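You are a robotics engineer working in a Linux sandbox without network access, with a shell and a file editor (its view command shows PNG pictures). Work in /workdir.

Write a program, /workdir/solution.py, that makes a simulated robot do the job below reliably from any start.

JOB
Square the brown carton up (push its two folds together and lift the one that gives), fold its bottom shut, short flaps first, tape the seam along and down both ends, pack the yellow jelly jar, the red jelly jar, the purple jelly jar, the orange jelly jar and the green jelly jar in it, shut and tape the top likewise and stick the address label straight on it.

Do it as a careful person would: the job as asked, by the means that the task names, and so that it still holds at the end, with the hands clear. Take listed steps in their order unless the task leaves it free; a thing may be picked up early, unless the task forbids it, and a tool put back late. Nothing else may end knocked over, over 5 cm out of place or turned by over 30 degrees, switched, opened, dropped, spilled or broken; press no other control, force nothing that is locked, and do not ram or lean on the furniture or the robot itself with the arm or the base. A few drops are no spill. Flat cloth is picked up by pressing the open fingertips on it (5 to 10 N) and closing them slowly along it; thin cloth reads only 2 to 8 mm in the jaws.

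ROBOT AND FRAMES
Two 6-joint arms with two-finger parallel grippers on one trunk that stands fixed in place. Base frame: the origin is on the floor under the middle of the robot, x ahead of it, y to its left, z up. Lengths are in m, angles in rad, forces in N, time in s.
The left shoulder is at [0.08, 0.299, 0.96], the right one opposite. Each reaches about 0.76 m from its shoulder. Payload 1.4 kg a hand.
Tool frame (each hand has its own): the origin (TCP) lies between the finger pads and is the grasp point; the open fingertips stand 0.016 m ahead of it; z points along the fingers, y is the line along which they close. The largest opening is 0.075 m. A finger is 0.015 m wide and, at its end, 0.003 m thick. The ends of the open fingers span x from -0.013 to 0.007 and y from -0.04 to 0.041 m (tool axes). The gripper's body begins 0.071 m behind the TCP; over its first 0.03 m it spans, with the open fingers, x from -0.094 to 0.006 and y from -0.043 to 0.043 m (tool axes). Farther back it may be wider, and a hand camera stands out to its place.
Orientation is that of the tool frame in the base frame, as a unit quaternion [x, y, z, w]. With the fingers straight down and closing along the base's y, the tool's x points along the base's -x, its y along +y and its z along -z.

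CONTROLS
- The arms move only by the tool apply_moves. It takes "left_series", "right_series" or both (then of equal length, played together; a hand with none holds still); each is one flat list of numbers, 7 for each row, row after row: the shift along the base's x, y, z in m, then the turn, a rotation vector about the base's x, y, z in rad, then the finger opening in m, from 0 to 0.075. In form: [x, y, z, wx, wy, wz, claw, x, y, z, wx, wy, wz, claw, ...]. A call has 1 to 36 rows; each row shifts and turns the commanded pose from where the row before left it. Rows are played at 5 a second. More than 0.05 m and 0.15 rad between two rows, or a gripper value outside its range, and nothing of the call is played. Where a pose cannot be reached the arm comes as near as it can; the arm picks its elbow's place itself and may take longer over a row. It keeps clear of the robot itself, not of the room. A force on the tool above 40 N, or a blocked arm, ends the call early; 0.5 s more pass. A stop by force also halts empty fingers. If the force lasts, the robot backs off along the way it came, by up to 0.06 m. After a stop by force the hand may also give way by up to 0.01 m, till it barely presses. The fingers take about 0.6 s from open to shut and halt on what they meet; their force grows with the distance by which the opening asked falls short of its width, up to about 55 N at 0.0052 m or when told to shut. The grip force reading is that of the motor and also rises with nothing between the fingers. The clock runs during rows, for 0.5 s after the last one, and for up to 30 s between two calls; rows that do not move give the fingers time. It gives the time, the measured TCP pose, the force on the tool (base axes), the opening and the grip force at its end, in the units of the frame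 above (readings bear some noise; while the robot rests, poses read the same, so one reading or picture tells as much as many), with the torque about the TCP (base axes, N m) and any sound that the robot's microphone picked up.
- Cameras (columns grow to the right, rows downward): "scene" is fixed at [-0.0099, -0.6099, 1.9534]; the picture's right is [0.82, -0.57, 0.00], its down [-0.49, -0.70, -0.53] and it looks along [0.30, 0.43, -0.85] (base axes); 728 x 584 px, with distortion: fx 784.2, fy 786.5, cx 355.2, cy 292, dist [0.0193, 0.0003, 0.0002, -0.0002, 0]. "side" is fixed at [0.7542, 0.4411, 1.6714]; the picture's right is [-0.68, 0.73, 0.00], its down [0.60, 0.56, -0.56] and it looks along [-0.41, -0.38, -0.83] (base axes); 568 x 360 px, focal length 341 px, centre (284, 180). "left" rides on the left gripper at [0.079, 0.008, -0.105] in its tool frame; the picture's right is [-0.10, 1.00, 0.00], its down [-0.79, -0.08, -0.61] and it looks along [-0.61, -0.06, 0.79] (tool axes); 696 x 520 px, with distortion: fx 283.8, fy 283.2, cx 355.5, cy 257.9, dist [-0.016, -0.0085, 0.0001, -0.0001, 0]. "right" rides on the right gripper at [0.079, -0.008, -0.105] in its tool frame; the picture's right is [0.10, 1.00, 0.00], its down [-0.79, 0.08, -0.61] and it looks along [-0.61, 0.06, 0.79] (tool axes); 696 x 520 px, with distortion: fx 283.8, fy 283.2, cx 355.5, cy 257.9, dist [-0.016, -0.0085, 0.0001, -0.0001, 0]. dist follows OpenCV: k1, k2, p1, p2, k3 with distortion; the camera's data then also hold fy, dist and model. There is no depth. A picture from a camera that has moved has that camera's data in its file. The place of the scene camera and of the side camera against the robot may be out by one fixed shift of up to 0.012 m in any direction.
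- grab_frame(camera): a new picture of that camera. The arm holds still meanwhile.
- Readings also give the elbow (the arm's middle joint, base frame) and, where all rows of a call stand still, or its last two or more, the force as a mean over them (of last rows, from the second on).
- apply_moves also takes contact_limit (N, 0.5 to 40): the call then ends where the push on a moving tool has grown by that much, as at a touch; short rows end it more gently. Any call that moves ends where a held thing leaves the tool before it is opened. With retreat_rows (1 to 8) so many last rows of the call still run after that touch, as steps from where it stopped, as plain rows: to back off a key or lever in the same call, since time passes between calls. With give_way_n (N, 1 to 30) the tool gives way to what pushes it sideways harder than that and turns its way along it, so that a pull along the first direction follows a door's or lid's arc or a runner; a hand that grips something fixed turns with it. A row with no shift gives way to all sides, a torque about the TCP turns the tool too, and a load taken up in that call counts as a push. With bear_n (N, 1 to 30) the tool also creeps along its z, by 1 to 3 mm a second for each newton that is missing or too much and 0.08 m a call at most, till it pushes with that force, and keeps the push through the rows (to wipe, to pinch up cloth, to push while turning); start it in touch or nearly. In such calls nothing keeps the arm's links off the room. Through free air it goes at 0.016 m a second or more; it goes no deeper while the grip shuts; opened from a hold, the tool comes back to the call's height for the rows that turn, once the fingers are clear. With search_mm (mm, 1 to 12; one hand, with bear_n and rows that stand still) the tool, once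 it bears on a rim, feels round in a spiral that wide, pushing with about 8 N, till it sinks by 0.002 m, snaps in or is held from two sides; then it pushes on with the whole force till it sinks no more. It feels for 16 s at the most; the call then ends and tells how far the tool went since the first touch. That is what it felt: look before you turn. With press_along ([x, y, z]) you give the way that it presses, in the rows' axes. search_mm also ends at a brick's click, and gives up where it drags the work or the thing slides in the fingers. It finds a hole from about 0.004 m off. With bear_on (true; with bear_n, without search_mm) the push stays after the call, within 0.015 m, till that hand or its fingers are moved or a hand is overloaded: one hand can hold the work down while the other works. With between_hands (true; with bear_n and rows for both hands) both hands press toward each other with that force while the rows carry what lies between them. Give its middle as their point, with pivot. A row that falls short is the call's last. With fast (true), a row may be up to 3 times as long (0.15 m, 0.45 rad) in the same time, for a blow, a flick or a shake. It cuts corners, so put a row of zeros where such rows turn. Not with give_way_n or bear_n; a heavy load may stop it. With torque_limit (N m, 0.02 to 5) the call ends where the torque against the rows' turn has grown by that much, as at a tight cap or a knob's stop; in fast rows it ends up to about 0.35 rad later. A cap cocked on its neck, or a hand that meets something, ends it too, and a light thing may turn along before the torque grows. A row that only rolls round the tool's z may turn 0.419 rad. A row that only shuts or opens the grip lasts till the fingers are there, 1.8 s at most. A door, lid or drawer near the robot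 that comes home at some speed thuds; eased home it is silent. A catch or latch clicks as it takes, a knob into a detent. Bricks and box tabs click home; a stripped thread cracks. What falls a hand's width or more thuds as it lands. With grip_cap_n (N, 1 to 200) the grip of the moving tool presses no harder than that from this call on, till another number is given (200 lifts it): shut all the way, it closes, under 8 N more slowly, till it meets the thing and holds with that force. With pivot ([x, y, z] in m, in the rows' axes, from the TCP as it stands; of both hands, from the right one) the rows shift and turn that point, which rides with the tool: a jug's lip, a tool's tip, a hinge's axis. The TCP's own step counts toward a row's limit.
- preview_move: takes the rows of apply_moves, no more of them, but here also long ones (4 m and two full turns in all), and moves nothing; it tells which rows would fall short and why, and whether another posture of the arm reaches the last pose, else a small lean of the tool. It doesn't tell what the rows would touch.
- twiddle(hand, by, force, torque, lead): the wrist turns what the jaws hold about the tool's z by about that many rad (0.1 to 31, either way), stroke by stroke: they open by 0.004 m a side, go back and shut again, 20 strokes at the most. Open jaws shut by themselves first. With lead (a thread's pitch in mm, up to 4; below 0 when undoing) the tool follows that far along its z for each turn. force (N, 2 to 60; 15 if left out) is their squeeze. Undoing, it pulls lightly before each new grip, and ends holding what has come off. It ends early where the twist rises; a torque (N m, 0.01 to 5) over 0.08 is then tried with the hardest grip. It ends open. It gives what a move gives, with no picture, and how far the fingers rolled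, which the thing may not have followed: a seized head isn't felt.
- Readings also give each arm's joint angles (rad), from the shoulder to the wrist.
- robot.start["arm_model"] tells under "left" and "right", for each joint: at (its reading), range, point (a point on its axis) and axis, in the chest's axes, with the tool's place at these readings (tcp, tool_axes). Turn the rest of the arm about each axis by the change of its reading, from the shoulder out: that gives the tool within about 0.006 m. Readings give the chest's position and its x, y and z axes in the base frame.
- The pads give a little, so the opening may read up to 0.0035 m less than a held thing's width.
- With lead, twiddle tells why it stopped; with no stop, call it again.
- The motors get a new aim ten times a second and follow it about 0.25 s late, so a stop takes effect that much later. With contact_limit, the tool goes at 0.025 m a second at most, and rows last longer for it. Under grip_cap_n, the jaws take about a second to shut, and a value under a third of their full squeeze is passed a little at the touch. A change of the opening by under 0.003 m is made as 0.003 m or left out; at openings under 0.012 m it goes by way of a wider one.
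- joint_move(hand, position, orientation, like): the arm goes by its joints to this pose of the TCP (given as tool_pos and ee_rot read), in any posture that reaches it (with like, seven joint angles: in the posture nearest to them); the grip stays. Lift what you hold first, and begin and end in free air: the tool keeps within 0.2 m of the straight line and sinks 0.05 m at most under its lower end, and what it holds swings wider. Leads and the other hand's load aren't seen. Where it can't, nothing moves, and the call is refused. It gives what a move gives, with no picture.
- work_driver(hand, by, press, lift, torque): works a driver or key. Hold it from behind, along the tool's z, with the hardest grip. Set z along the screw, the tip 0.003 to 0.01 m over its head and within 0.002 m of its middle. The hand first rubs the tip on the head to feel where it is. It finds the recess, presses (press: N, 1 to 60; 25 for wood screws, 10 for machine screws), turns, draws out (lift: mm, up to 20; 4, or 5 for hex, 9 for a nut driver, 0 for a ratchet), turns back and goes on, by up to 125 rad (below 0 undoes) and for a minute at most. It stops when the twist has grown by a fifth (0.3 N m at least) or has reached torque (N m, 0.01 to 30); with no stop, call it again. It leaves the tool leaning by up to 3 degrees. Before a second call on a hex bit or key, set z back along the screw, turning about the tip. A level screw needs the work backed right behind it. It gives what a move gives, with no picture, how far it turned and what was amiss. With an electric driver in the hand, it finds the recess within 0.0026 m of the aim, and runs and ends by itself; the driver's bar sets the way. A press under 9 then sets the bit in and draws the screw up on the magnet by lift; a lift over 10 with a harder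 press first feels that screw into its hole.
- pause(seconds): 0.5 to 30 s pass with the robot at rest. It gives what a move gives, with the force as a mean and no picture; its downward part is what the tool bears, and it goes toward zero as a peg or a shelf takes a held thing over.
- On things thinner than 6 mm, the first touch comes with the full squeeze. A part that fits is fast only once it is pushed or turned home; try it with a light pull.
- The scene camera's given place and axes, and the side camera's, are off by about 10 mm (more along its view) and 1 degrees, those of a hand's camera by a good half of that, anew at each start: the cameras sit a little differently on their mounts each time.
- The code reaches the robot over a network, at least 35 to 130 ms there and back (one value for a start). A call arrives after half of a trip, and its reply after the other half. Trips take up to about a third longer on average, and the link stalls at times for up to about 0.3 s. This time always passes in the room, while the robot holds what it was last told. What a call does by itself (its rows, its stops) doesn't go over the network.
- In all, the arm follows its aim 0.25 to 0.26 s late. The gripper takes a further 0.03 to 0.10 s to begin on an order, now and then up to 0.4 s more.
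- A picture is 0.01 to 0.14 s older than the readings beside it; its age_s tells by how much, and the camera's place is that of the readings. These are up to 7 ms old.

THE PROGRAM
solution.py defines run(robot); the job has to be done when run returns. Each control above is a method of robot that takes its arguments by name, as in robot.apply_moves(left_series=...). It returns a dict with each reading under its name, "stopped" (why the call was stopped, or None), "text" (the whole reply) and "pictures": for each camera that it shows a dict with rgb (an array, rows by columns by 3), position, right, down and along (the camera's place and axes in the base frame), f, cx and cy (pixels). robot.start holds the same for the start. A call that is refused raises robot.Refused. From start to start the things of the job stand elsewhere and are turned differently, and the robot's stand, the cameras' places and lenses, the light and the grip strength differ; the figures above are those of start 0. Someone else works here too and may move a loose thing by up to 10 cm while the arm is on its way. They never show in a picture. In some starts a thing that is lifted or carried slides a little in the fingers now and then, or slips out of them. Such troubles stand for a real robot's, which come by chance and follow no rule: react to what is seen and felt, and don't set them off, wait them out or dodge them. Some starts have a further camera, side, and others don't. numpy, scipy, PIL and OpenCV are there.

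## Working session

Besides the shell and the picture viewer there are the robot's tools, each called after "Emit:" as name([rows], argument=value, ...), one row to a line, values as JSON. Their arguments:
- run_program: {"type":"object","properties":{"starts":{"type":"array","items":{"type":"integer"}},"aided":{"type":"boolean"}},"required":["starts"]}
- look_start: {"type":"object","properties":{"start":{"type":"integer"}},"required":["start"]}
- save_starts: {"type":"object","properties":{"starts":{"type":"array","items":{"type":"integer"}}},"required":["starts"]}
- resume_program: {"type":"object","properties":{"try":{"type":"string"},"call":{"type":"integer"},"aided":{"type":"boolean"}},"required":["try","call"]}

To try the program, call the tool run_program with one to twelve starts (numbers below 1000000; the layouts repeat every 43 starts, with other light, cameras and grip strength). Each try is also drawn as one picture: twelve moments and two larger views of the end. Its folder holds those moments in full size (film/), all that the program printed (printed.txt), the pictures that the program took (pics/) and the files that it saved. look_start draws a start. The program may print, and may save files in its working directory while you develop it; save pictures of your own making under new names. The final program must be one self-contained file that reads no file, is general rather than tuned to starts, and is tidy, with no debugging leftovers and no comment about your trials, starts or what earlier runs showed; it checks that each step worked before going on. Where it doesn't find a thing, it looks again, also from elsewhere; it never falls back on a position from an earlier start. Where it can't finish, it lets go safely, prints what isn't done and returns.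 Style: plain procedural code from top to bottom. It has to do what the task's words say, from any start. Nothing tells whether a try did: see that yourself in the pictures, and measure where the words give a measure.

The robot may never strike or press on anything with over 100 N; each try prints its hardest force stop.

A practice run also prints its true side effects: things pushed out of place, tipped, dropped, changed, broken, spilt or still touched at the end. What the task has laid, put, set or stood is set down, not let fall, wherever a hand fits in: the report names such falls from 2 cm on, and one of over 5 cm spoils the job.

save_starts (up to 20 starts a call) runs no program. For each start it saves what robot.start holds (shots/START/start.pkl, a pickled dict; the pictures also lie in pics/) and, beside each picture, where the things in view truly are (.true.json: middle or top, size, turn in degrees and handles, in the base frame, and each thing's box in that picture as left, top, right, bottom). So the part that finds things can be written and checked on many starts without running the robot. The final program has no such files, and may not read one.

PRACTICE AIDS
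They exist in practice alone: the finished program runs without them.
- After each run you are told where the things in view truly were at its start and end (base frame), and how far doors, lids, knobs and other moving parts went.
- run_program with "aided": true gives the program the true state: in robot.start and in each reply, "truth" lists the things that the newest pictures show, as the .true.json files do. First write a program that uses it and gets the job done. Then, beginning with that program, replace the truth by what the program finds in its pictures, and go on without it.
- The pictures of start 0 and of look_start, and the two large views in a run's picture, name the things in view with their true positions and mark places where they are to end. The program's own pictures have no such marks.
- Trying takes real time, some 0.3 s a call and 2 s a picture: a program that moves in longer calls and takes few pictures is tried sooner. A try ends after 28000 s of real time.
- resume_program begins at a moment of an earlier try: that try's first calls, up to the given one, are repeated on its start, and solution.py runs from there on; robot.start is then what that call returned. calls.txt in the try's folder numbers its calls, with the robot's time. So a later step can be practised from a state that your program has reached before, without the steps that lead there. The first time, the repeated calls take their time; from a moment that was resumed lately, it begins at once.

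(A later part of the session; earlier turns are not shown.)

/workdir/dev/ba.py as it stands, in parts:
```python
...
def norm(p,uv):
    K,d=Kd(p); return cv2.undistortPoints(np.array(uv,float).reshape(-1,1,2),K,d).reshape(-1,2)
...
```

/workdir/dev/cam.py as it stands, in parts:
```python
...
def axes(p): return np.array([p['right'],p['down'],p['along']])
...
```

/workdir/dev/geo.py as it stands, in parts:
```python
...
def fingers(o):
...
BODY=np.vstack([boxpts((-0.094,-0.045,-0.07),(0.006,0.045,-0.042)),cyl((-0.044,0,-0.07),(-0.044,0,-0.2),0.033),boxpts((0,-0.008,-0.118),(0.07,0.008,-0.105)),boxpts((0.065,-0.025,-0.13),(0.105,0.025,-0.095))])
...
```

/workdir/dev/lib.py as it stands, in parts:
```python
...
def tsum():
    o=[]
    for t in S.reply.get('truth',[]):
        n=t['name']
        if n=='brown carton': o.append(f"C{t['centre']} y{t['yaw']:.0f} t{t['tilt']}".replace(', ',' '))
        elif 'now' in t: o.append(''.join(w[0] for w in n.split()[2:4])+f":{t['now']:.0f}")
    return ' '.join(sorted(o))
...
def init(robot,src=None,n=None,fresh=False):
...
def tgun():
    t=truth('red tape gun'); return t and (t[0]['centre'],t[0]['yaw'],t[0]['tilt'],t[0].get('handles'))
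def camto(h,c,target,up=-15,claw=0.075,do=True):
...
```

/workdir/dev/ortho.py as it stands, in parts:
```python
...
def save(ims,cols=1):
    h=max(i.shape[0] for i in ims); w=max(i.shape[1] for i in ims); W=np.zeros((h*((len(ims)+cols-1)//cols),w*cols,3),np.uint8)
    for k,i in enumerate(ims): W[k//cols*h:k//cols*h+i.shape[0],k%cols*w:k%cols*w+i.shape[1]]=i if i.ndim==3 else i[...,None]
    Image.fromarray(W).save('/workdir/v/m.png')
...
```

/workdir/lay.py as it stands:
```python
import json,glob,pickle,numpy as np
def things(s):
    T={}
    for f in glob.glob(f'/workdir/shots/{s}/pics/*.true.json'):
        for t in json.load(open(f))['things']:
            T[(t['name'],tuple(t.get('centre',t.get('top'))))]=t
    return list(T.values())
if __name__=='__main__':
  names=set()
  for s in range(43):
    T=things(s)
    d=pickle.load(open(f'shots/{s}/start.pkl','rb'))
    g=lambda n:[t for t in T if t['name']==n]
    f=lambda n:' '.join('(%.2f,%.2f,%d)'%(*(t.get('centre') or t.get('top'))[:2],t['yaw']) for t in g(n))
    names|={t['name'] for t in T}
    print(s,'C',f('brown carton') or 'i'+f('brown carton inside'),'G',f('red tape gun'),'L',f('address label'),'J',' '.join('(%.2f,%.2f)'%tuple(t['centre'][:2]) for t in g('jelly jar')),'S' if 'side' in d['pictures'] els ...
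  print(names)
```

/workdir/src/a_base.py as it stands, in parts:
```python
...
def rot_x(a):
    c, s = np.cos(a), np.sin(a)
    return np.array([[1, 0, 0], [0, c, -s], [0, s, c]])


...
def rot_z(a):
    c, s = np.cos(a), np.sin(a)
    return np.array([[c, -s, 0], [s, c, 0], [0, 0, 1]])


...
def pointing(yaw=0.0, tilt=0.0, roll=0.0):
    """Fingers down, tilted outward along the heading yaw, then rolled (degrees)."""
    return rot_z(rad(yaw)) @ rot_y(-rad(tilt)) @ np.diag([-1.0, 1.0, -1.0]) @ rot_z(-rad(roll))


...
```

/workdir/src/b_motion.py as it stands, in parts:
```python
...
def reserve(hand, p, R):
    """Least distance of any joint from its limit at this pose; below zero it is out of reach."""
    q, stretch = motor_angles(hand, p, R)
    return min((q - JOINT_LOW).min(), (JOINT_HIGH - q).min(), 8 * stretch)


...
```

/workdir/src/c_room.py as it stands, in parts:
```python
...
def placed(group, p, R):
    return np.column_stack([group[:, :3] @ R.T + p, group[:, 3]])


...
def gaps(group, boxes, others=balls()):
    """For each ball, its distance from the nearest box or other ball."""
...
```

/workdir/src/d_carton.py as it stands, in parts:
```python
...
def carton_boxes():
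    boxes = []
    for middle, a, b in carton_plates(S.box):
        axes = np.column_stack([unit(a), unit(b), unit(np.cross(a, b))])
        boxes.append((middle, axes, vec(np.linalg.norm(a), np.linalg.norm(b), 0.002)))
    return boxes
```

View /workdir/v/m.png

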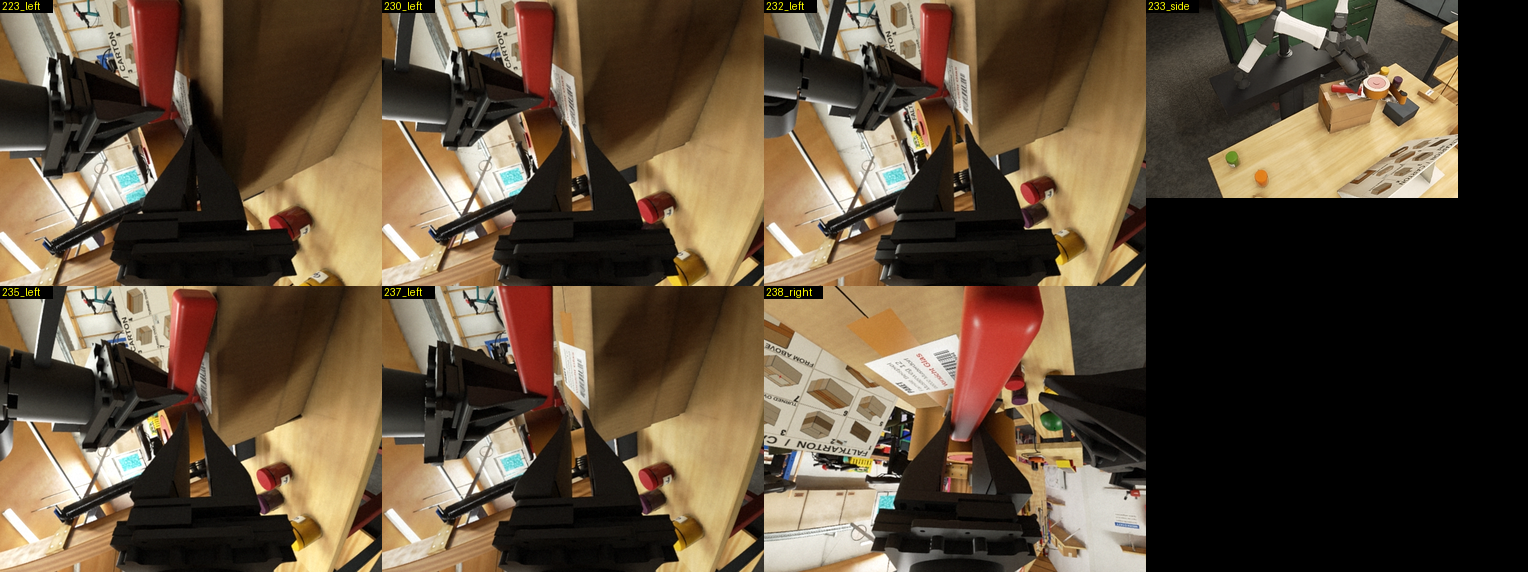

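```bash
cd /workdir
cat dev/geo.py | head -60; cat > /tmp/a.py <<'E'
import sys; sys.path.insert(0,'/workdir/dev')
from lib import *
S.errors={h:np.zeros(12) for h in HANDS}
print('min tilt, reserve .08; rows z, cols r')
for roll in (0,90):
  for z in (0.81,0.86,0.92,0.99):
    print(roll,z,[min([t for t in range(-40,70,2) if reserve(L,vec(0.06+r,0.3,z),pointing(0,t,roll))>0.08] or [99]) for r in (0.25,0.3,0.35,0.4,0.45,0.5,0.55)])
E
python3 /tmp/a.py
```

```text
import sys; sys.path.insert(0,'/workdir/dev')
from lib import *
from scipy.spatial import cKDTree
from PIL import ImageDraw
if not hasattr(S,'errors'): S.errors={h:np.zeros(12) for h in HANDS}
def boxpts(lo,hi,step=0.012):
    g=[np.linspace(a,b,max(2,int(abs(b-a)/step)+1)) for a,b in zip(lo,hi)]
    P=np.stack(np.meshgrid(*g),-1).reshape(-1,3); return P[(np.isclose(P,lo)|np.isclose(P,hi)).any(1)]
def cyl(a,b,r,step=0.02):
    a,b=np.array(a,float),np.array(b,float); z=unit(b-a); x=unit(np.cross(z,[0.3,0.5,0.8])); y=np.cross(z,x); n=max(2,int(np.linalg.norm(b-a)/step)+1)
    t=np.linspace(0,2*np.pi,11)[:-1]; ring=np.cos(t)[:,None]*x+np.sin(t)[:,None]*y
    return np.vstack([c+r*ring for c in np.linspace(a,b,n)]+[a,b])
_F={}
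def fingers(o):
    o=round(o,3)
    if o not in _F:
        P=[]
        for s in (-1,1):
            for t in np.linspace(0,1,9):
                z=0.016-0.058*t; x0=-0.007-0.083*t; w=0.003+0.028*t
                for x in np.linspace(x0,0.008,2+int(8*t)): P+=[(x,s*o/2,z),(x,s*(o/2+w),z)]
                P+=[(x0,s*(o+w)/2,z),(0.008,s*(o+w)/2,z)]
        _F[o]=np.array(P)
    return _F[o]
BODY=np.vstack([boxpts((-0.094,-0.045,-0.07),(0.006,0.045,-0.042)),cyl((-0.044,0,-0.07),(-0.044,0,-0.2),0.033),boxpts((0,-0.008,-0.118),(0.07,0.008,-0.105)),boxpts((0.065,-0.025,-0.13),(0.105,0.025,-0.095))])
def hand_pts(p,R,o): return np.vstack([fingers(o),BODY])@R.T+p
def arm_pts(h,p,R):
    q=inverse(h,p,R)[0]; A=rot_z(q[0]); s=ARM_BASE[h]+A[:,0]*SHOULDER; A=A@rot_y(q[1]); e=s+A[:,2]*UPPER_ARM; A=A@rot_y(q[2]-np.pi/2); w=e+A@FOREARM; e2=e+A[:,2]*0.06
    B=A@rot_y(q[3]); c=w+B[:,0]*WRIST
    return np.vstack([cyl(s,e,0.035),cyl(e2,w,0.03),cyl(e,e2,0.04),cyl(w-B[:,1]*0.04,w+B[:,1]*0.04,0.033),cyl(c,c+B[:,2]*0.1,0.033),cyl(w+B[:,2]*0.06,c+B[:,2]*0.06,0.02)])
def allpts(h,p,R,o): return np.vstack([hand_pts(p,R,o),arm_pts(h,p,R)])
def body_gap(P):
    d=np.maximum(np.c_[P[:,0]-0.15,abs(P[:,1])-0.41,P[:,2]-0.86],0); return np.linalg.norm(d,axis=1).min()
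def gap(P,Q): return cKDTree(P).query(Q)[0].min()
GUN=np.vstack([cyl((0,0,-0.026),(0,0,0.026),0.011,0.01),cyl((-0.104,0.056,-0.026),(-0.104,0.056,0.026),0.051),boxpts((-0.28,0.014,-0.012),(-0.16,0.034,0.022)),boxpts((-0.016,0.005,-0.026),(0.002,0.03,0.026)),[(a,b,-0.029) for a in np.linspace(-0.16,0,14) for b in (-a*0.09-0.006,-a*0.3+0.006)]])
def gun_pts(p,G): return GUN@G.T+p
# carton frame: u long, w across (front wall at -w), z from the rim that is worked on (up = out of the opening)
def plates(short=(0,0),long=(0,0),theta=90,below=0.101):
    out={}; c,s=np.cos(rad(theta)),np.sin(rad(theta)); e=vec(c,s,0)
    for k,sg in enumerate((-1,1)):
        m=vec(sg*0.11,0,0); n=sg*vec(s,-c,0); a=rad(short[k]); f=np.cos(a)*EZ-np.sin(a)*n
        out['ws%d'%k]=(m+n*0.00175-EZ*below/2,e*0.075,EZ*below/2); out['s%d'%k]=(m+n*0.00175-EZ*0.004+f*0.038,e*0.072,f*0.038)
        m=e*0.075*sg; n=sg*EY; a=rad(long[k]); f=np.cos(a)*EZ-np.sin(a)*n
        out['wl%d'%k]=(m+n*0.00175-EZ*below/2,EX*0.11,EZ*below/2); out['l%d'%k]=(m+n*0.00175+f*0.038,EX*0.107,f*0.038)
    return out
def place(pl,c,yaw): A=rot_z(rad(yaw)); return {k:(c+A@m,A@a,A@b) for k,(m,a,b) in pl.items()}
def plate_gap(P,pl):
    m,a,b=pl; la,lb=np.linalg.norm(a),np.linalg.norm(b); X=(P-m)@np.column_stack([a/la,b/lb,np.cross(a/la,b/lb)])
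    return np.linalg.norm(np.maximum(abs(X)-[la,lb,0.00175],0),axis=1).min()
def draw(scenes,sc=900):
    rows=[]
    for clouds,pls in scenes:
        ims=[]
        for ax,c in (((-EY,-EX),(0,-0.33)),((-EY,-EZ),(0,-0.97)),((EX,-EZ),(0.36,-0.97))):
            im=Image.new('RGB',(560,440),'white'); d=ImageDraw.Draw(im); f=lambda P:(np.array(P)@np.array(ax).T-c)*sc+[280,220]
            d.line([tuple(x) for x in f([(0.3,-0.6,T),(0.3,0.6,T),(0.7,0.6,T)])],'green'); d.line([tuple(x) for x in f([(0.15,-0.41,0.8),(0.15,-0.41,0.86),(0.15,0.41,0.86),(0,0.41,0.86)])],'gray')
            for m,a,b in pls.values(): d.polygon([tuple(x) for x in f([m+a+b,m+a-b,m-a-b,m-a+b])],outline='brown')
            for P,col in zip(clouds,('blue','red','orange')):
                for x,y in f(P): d.rectangle((x,y,x+1,y+1),fill=col)
            ims.append(np.array(im))
min tilt, reserve .08; rows z, cols r
0 0.81 [-40, -32, -24, -16, -6, 8, 18]
0 0.86 [-34, -26, -18, -10, -2, 10, 22]
0 0.92 [-22, -16, -10, -4, 4, 16, 26]
0 0.99 [-4, -2, 2, 8, 14, 24, 34]
90 0.81 [-40, -36, -28, -20, -12, -2, 8]
90 0.86 [-34, -28, -22, -16, -8, 0, 12]
90 0.92 [-22, -18, -12, -8, -2, 6, 16]
90 0.99 [-4, -4, -2, 2, 8, 14, 24]
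```

```bash
cd /workdir; cat > dev/search6.py <<'E'
import sys; sys.path.insert(0,'/workdir/dev')
from geo import *
from scipy.optimize import minimize
def setup(c,az,fl=(0,0,0,0)):
    S.box=SimpleNamespace(middle=vec(*c,T+0.1045),axes=rot_z(rad(az)),skew=90,flaps=list(fl),under=90); return carton_boxes()
HP=np.vstack([fingers(0.056),BODY]); HB=np.c_[HP,np.zeros(len(HP))]
def final(h,boxes,u,w,depth,x):
    psi,t,l=x; A=S.box.axes; base=S.box.middle+A@vec(u,w,-0.0975)
    R=A@rot_z(rad(psi))@rot_x(rad(l))@rot_z(np.pi)@pointing(0,-t,0)   # psi = direction of camera side
    up=A@rot_z(rad(psi))@rot_x(rad(l))@EZ
    p=base+up*(0.065-depth)-R@TIP
    return gaps(placed(HB,p,R),boxes).min(),reserve(h,p,R)
if __name__=='__main__':
  for fl in ((0,0,0,0),(0,0,-25,-25),(-25,-25,-25,-25)):
    boxes=setup((0.42,0.02),-126,fl); print(fl)
    for u,w in ((-0.075,0),(0.075,0),(0,0),(0,-0.04),(0,0.04),(0.036,-0.04),(-0.036,-0.04),(0.036,0.04),(-0.036,0.04),(0.06,0.032),(-0.06,-0.032),(0.06,-0.032)):
        out=f'{u:6} {w:6} '
        for h in HANDS:
            best=(-9,)
            for psi in range(-180,180,15):
                for t in (-10,0,10,15,20,30):
                    for l in (-8,0,8):
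                        if reserve(h,S.box.middle+S.box.axes@vec(u,w,-0.03),S.box.axes@rot_z(rad(psi))@rot_x(rad(l))@rot_z(np.pi)@pointing(0,-t,0))<0.06: continue
                        g,r=final(h,boxes,u,w,0.018,(psi,t,l))
                        if g>best[0]: best=(g,psi,t,l,round(r,2))
            out+=f' {h[0]} {best[0]*1000:5.0f} {str(best[1:]):24}'
        print(out)
E
time python3 dev/search6.py
```

```text
(0, 0, 0, 0)
-0.075      0  l    17 (-180, 30, 0, np.float64(0.54)) r    -2 (105, 20, 8, np.float64(0.2))
 0.075      0  l    17 (0, 30, 0, np.float64(0.59)) r     4 (0, 10, 0, np.float64(0.26))
     0      0  l     6 (0, 0, 0, np.float64(0.55)) r     3 (0, 0, 8, np.float64(0.09))
     0  -0.04  l     4 (-90, 10, 0, np.float64(0.21)) r     4 (-90, 10, 0, np.float64(0.29))
     0   0.04  l    -0 (150, 10, -8, np.float64(0.11)) r     4 (90, 10, 0, np.float64(0.34))
 0.036  -0.04  l     5 (-30, 20, -8, np.float64(0.06)) r     4 (-90, 10, 0, np.float64(0.52))
-0.036  -0.04  l     5 (-150, 20, 8, np.float64(0.02)) r     2 (-90, 15, -8, np.float64(0.28))
 0.036   0.04  l    -1 (15, 30, 8, np.float64(0.36)) r     4 (90, 10, 0, np.float64(0.33))
-0.036   0.04  l     5 (150, 20, -8, np.float64(0.08)) r     4 (90, 10, 0, np.float64(0.17))
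  0.06  0.032  l     7 (15, 30, 8, np.float64(0.31)) r     2 (90, 0, -8, np.float64(0.29))
 -0.06 -0.032  l     7 (-165, 30, 8, np.float64(0.09)) r     2 (-90, 0, -8, np.float64(0.22))
  0.06 -0.032  l     7 (-15, 30, -8, np.float64(0.15)) r     2 (-90, 0, 8, np.float64(0.39))
(0, 0, -25, -25)
-0.075      0  l    17 (-180, 30, 0, np.float64(0.54)) r    -2 (-120, 0, -8, np.float64(0.21))
 0.075      0  l    17 (0, 30, 0, np.float64(0.59)) r     4 (0, 10, 0, np.float64(0.26))
     0      0  l     6 (0, 0, 0, np.float64(0.55)) r     3 (0, 0, 8, np.float64(0.09))
     0  -0.04  l     8 (-90, 10, 0, np.float64(0.21)) r     8 (-90, 10, 0, np.float64(0.29))
     0   0.04  l     3 (150, 10, -8, np.float64(0.11)) r     8 (90, 10, 0, np.float64(0.34))
 0.036  -0.04  l     8 (-90, 10, 0, np.float64(0.2)) r     8 (-90, 10, 0, np.float64(0.52))
-0.036  -0.04  l     8 (-90, 10, 0, np.float64(0.21)) r     5 (-105, 10, 0, np.float64(0.2))
 0.036   0.04  l     3 (15, 30, 8, np.float64(0.36)) r     8 (90, 10, 0, np.float64(0.33))
-0.036   0.04  l     6 (150, 30, -8, np.float64(0.12)) r     8 (90, 10, 0, np.float64(0.17))
  0.06  0.032  l    10 (15, 30, 8, np.float64(0.31)) r     3 (90, 10, -8, np.float64(0.35))
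 -0.06 -0.032  l    10 (-165, 30, 8, np.float64(0.09)) r     3 (-90, 10, -8, np.float64(0.13))
  0.06 -0.032  l    10 (-15, 30, -8, np.float64(0.15)) r     3 (-90, 10, 8, np.float64(0.33))
(-25, -25, -25, -25)
-0.075      0  l    17 (-180, 30, 0, np.float64(0.54)) r    -2 (-120, 0, -8, np.float64(0.21))
 0.075      0  l    17 (0, 30, 0, np.float64(0.59)) r    17 (0, 15, 0, np.float64(0.08))
     0      0  l    19 (-180, 0, 0, np.float64(0.55)) r     9 (0, -10, 0, np.float64(0.38))
     0  -0.04  l     8 (-90, 10, 0, np.float64(0.21)) r     8 (-90, 10, 0, np.float64(0.29))
     0   0.04  l     3 (150, 10, -8, np.float64(0.11)) r     8 (90, 10, 0, np.float64(0.34))
 0.036  -0.04  l     8 (-90, 10, 0, np.float64(0.2)) r     8 (-90, 10, 0, np.float64(0.52))
-0.036  -0.04  l     8 (-90, 10, 0, np.float64(0.21)) r     5 (-105, 10, 0, np.float64(0.2))
 0.036   0.04  l     3 (15, 30, 8, np.float64(0.36)) r     8 (90, 10, 0, np.float64(0.33))
-0.036   0.04  l     6 (150, 30, -8, np.float64(0.12)) r     8 (90, 10, 0, np.float64(0.17))
  0.06  0.032  l    10 (15, 30, 8, np.float64(0.31)) r     8 (15, 15, 8, np.float64(0.18))
 -0.06 -0.032  l    10 (-165, 30, 8, np.float64(0.09)) r     3 (-90, 10, -8, np.float64(0.13))
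  0.06 -0.032  l    10 (-15, 30, -8, np.float64(0.15)) r     6 (-15, 10, -8, np.float64(0.22))
real	0m27.157s
user	0m27.250s
sys	0m0.112s
```

```bash
cd /workdir; cat > dev/search7.py <<'E'
import sys; sys.path.insert(0,'/workdir/dev')
from search6 import *
depth=float(sys.argv[1]); boxes=setup((0.41,0.01),-126); A=S.box.axes
def one(h,x,others):
    u,w,psi,t,l=x; base=S.box.middle+A@vec(u,w,-0.0975); Q=A@rot_z(rad(psi))@rot_x(rad(l))
    R=Q@rot_z(np.pi)@pointing(0,-t,0); p=base+Q@EZ*(0.065-depth)-R@TIP
    P=placed(HB,p,R); g=gaps(P,boxes).min(); X=(P[:,:3]-S.box.middle)@A; n=1
    for o in others:
        dr=np.hypot(X[:,0]-o[0],X[:,1]-o[1])-0.025; dz=X[:,2]+0.0325
        n=min(n,(np.hypot(np.maximum(dr,0),np.maximum(dz,0))+np.minimum(np.maximum(dr,dz),0)).min()+0.002,np.hypot(u-o[0],w-o[1])-0.05-0.065*abs(rad(l))*0.5)
    wall=min(0.11-abs(u),0.075-abs(w))-0.025
    return min(g,n,wall,(reserve(h,p,R)-0.06)*0.2,(10-abs(l))*0.01)
hands=[L,L,L,R_,R_]
def score(X): v=np.array([one(h,x,X[:i]) for i,(h,x) in enumerate(zip(hands,X))]); return -np.log(np.exp(-v/0.001).sum())*0.001,v
rng=np.random.default_rng(0)
inits={'P':[(-0.08,-0.01,180,20,0),(0.08,-0.01,0,20,0),(0,-0.04,-90,10,0),(0.034,0.04,90,10,0),(-0.034,0.04,90,10,0)],
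 'ends':[(-0.075,0.03,165,25,-8),(-0.075,-0.03,-165,25,8),(0.075,-0.02,-15,25,-8),(0.036,0.04,90,10,0),(0,-0.04,-90,10,0)],
 'ends2':[(-0.075,0.03,165,25,-8),(-0.075,-0.03,-165,25,8),(0.08,0,0,25,0),(0,0.04,90,10,0),(0,-0.04,-90,10,0)],
 'ends3':[(0.075,0.03,15,25,8),(0.075,-0.03,-15,25,-8),(-0.08,0,180,25,0),(0,0.04,90,10,0),(0,-0.04,-90,10,0)],
 'P2':[(-0.08,0.01,180,20,0),(-0.034,-0.04,-90,10,0),(0.034,-0.04,-90,10,0),(0.08,0.01,0,10,0),(0,0.04,90,10,0)]}
for k,X in inits.items():
    X=np.array(X,float); s,v=score(X)
    for it in range(1500):
        Y=X.copy(); i=rng.integers(5); Y[i]+=rng.normal(0,1,5)*[0.003,0.003,5,3,2]*rng.integers(0,2,5); s2,v2=score(Y)
        if s2>s: X,s,v=Y,s2,v2
    print(k,(v*1000).round(1),[tuple(np.r_[x[:2]*1000,x[2:]].round().astype(int).tolist()) for x in X],flush=True)
E
time python3 dev/search7.py 0.016
```

```text
P [12.8 12.1  5.6  5.   4.5] [(-72, -11, 183, 25, 5), (73, -19, -8, 25, -7), (4, -44, -90, 11, 1), (34, 38, 90, 4, 0), (-38, 45, 84, 7, 4)]
ends [10.6 -0.7 12.6  4.9  5.3] [(-74, 32, 160, 31, -8), (-81, -33, -164, 16, -1), (72, -26, -13, 29, -8), (25, 35, 90, 3, -6), (0, -42, -91, 10, 0)]
ends2 [ 5.   4.1 11.4  5.8  5.4] [(-80, 41, 159, 35, -9), (-65, -35, -161, 26, 7), (72, 5, 6, 20, -1), (-1, 44, 92, 11, 0), (2, -43, -90, 6, -1)]
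ends3 [ 6.5  1.6 11.4  5.4  5.5] [(78, 37, 16, 36, 9), (67, -29, -14, 21, -5), (-73, 0, 176, 22, 4), (-4, 44, 95, 10, 0), (1, -42, -90, 10, 1)]
P2 [13.4  5.   5.5  5.6  5.5] [(-66, 22, 173, 28, -8), (-46, -43, -89, 6, -4), (22, -44, -90, 11, -3), (76, 8, 10, 5, -2), (2, 41, 90, 10, 0)]
real	1m8.865s
user	1m8.:00s
sys	0m0.052s
```

```bash
cd /workdir; df -h /workdir | tail -1; cat > /tmp/a.py <<'E'
import sys; sys.path.insert(0,'/workdir/dev'); sys.path.insert(0,'/workdir')
from lib import *
import lay
S.errors={h:np.zeros(12) for h in HANDS}
from PIL import ImageDraw
im=Image.new('RGB',(1400,640),'white'); d=ImageDraw.Draw(im); f=lambda x,y:(700-y*1100,640-(x-0.2)*1100)
for x in (0.3,0.4,0.5,0.6,0.7): d.line([f(x,-.6),f(x,.6)],'#ddd'); d.text(f(x,.62),str(x),'black')
for y in np.arange(-.6,.61,.1): d.line([f(.25,y),f(.75,y)],'#ddd'); d.text(f(.24,y),'%.1f'%y,'black')
col={'jelly jar':'red','address label':'blue','parcel twine':'orange','gift tag box':'green','red tape gun':'black','brown carton':'brown'}
near=[]
for s in range(43):
    T_=lay.things(s); J=[np.array(t['centre'][:2]) for t in T_ if t['name']=='jelly jar']
    for t in T_:
        if t['name'] in col: d.text(f(*t['centre'][:2]),str(s),col[t['name']])
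    r=[min(np.linalg.norm(j-ARM_BASE[h][:2]) for h in HANDS) for j in J]
    near.append((s,len(J),sum(j[1]>0 for j in J),round(max(r),2),round(min(np.linalg.norm(a-b) for i,a in enumerate(J) for b in J[:i]),3)))
print(' '.join(str(tuple(map(float,n))).replace('.0,',',').replace(' ','') for n in near)); im.save('v/m.png')
E
python3 /tmp/a.py
```

```text
/dev/vda        252G  3.1G   79G   4% /
(0,5,3,0.45,0.103) (1,5,3,0.56,0.09) (2,5,3,0.64,0.131) (3,5,3,0.55,0.13) (4,5,3,0.43,0.09) (5,5,3,0.5,0.09) (6,5,3,0.49,0.095) (7,5,3,0.52,0.104) (8,5,3,0.48,0.13) (9,5,3,0.64,0.092) (10,5,3,0.52,0.119) (11,5,3,0.54,0.087) (12,5,3,0.48,0.111) (13,5,3,0.56,0.165) (14,5,3,0.52,0.146) (15,5,3,0.59,0.089) (16,5,3,0.49,0.114) (17,5,3,0.47,0.095) (18,5,3,0.48,0.116) (19,5,3,0.52,0.099) (20,5,3,0.47,0.097) (21,5,2,0.65,0.082) (22,5,3,0.49,0.095) (23,5,3,0.54,0.077) (24,5,3,0.54,0.108) (25,5,3,0.59,0.116) (26,5,3,0.55,0.136) (27,5,3,0.5,0.118) (28,5,3,0.68,0.112) (29,5,3,0.57,0.116) (30,5,3,0.52,0.104) (31,5,3,0.52,0.136) (32,5,3,0.45,0.086) (33,5,3,0.46,0.09) (34,5,3,0.57,0.084) (35,5,3,0.67,0.08) (36,5,3,0.55,0.091) (37,5,3,0.56,0.137) (38,5,3,0.51,0.093) (39,5,3,0.45,0.084) (40,5,3,0.53,0.159) (41,5,3,0.47,0.116) (42,5,3,0.68,0.125)
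```

View /workdir/v/m.png

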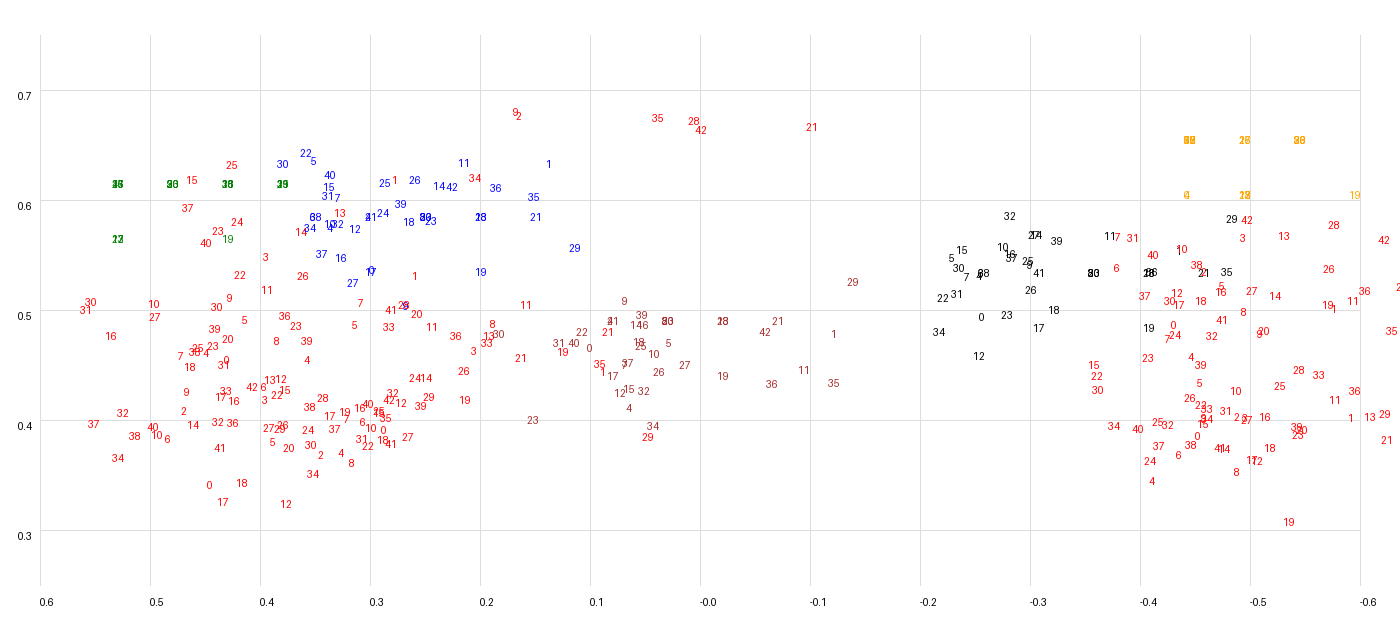

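```bash
cd /workdir
cat > solution.py <<'E'
import sys; sys.path.insert(0,'/workdir/dev')
from lib import *
@main
def run(robot):
    init(robot)
E
```

```text
(no output)
```

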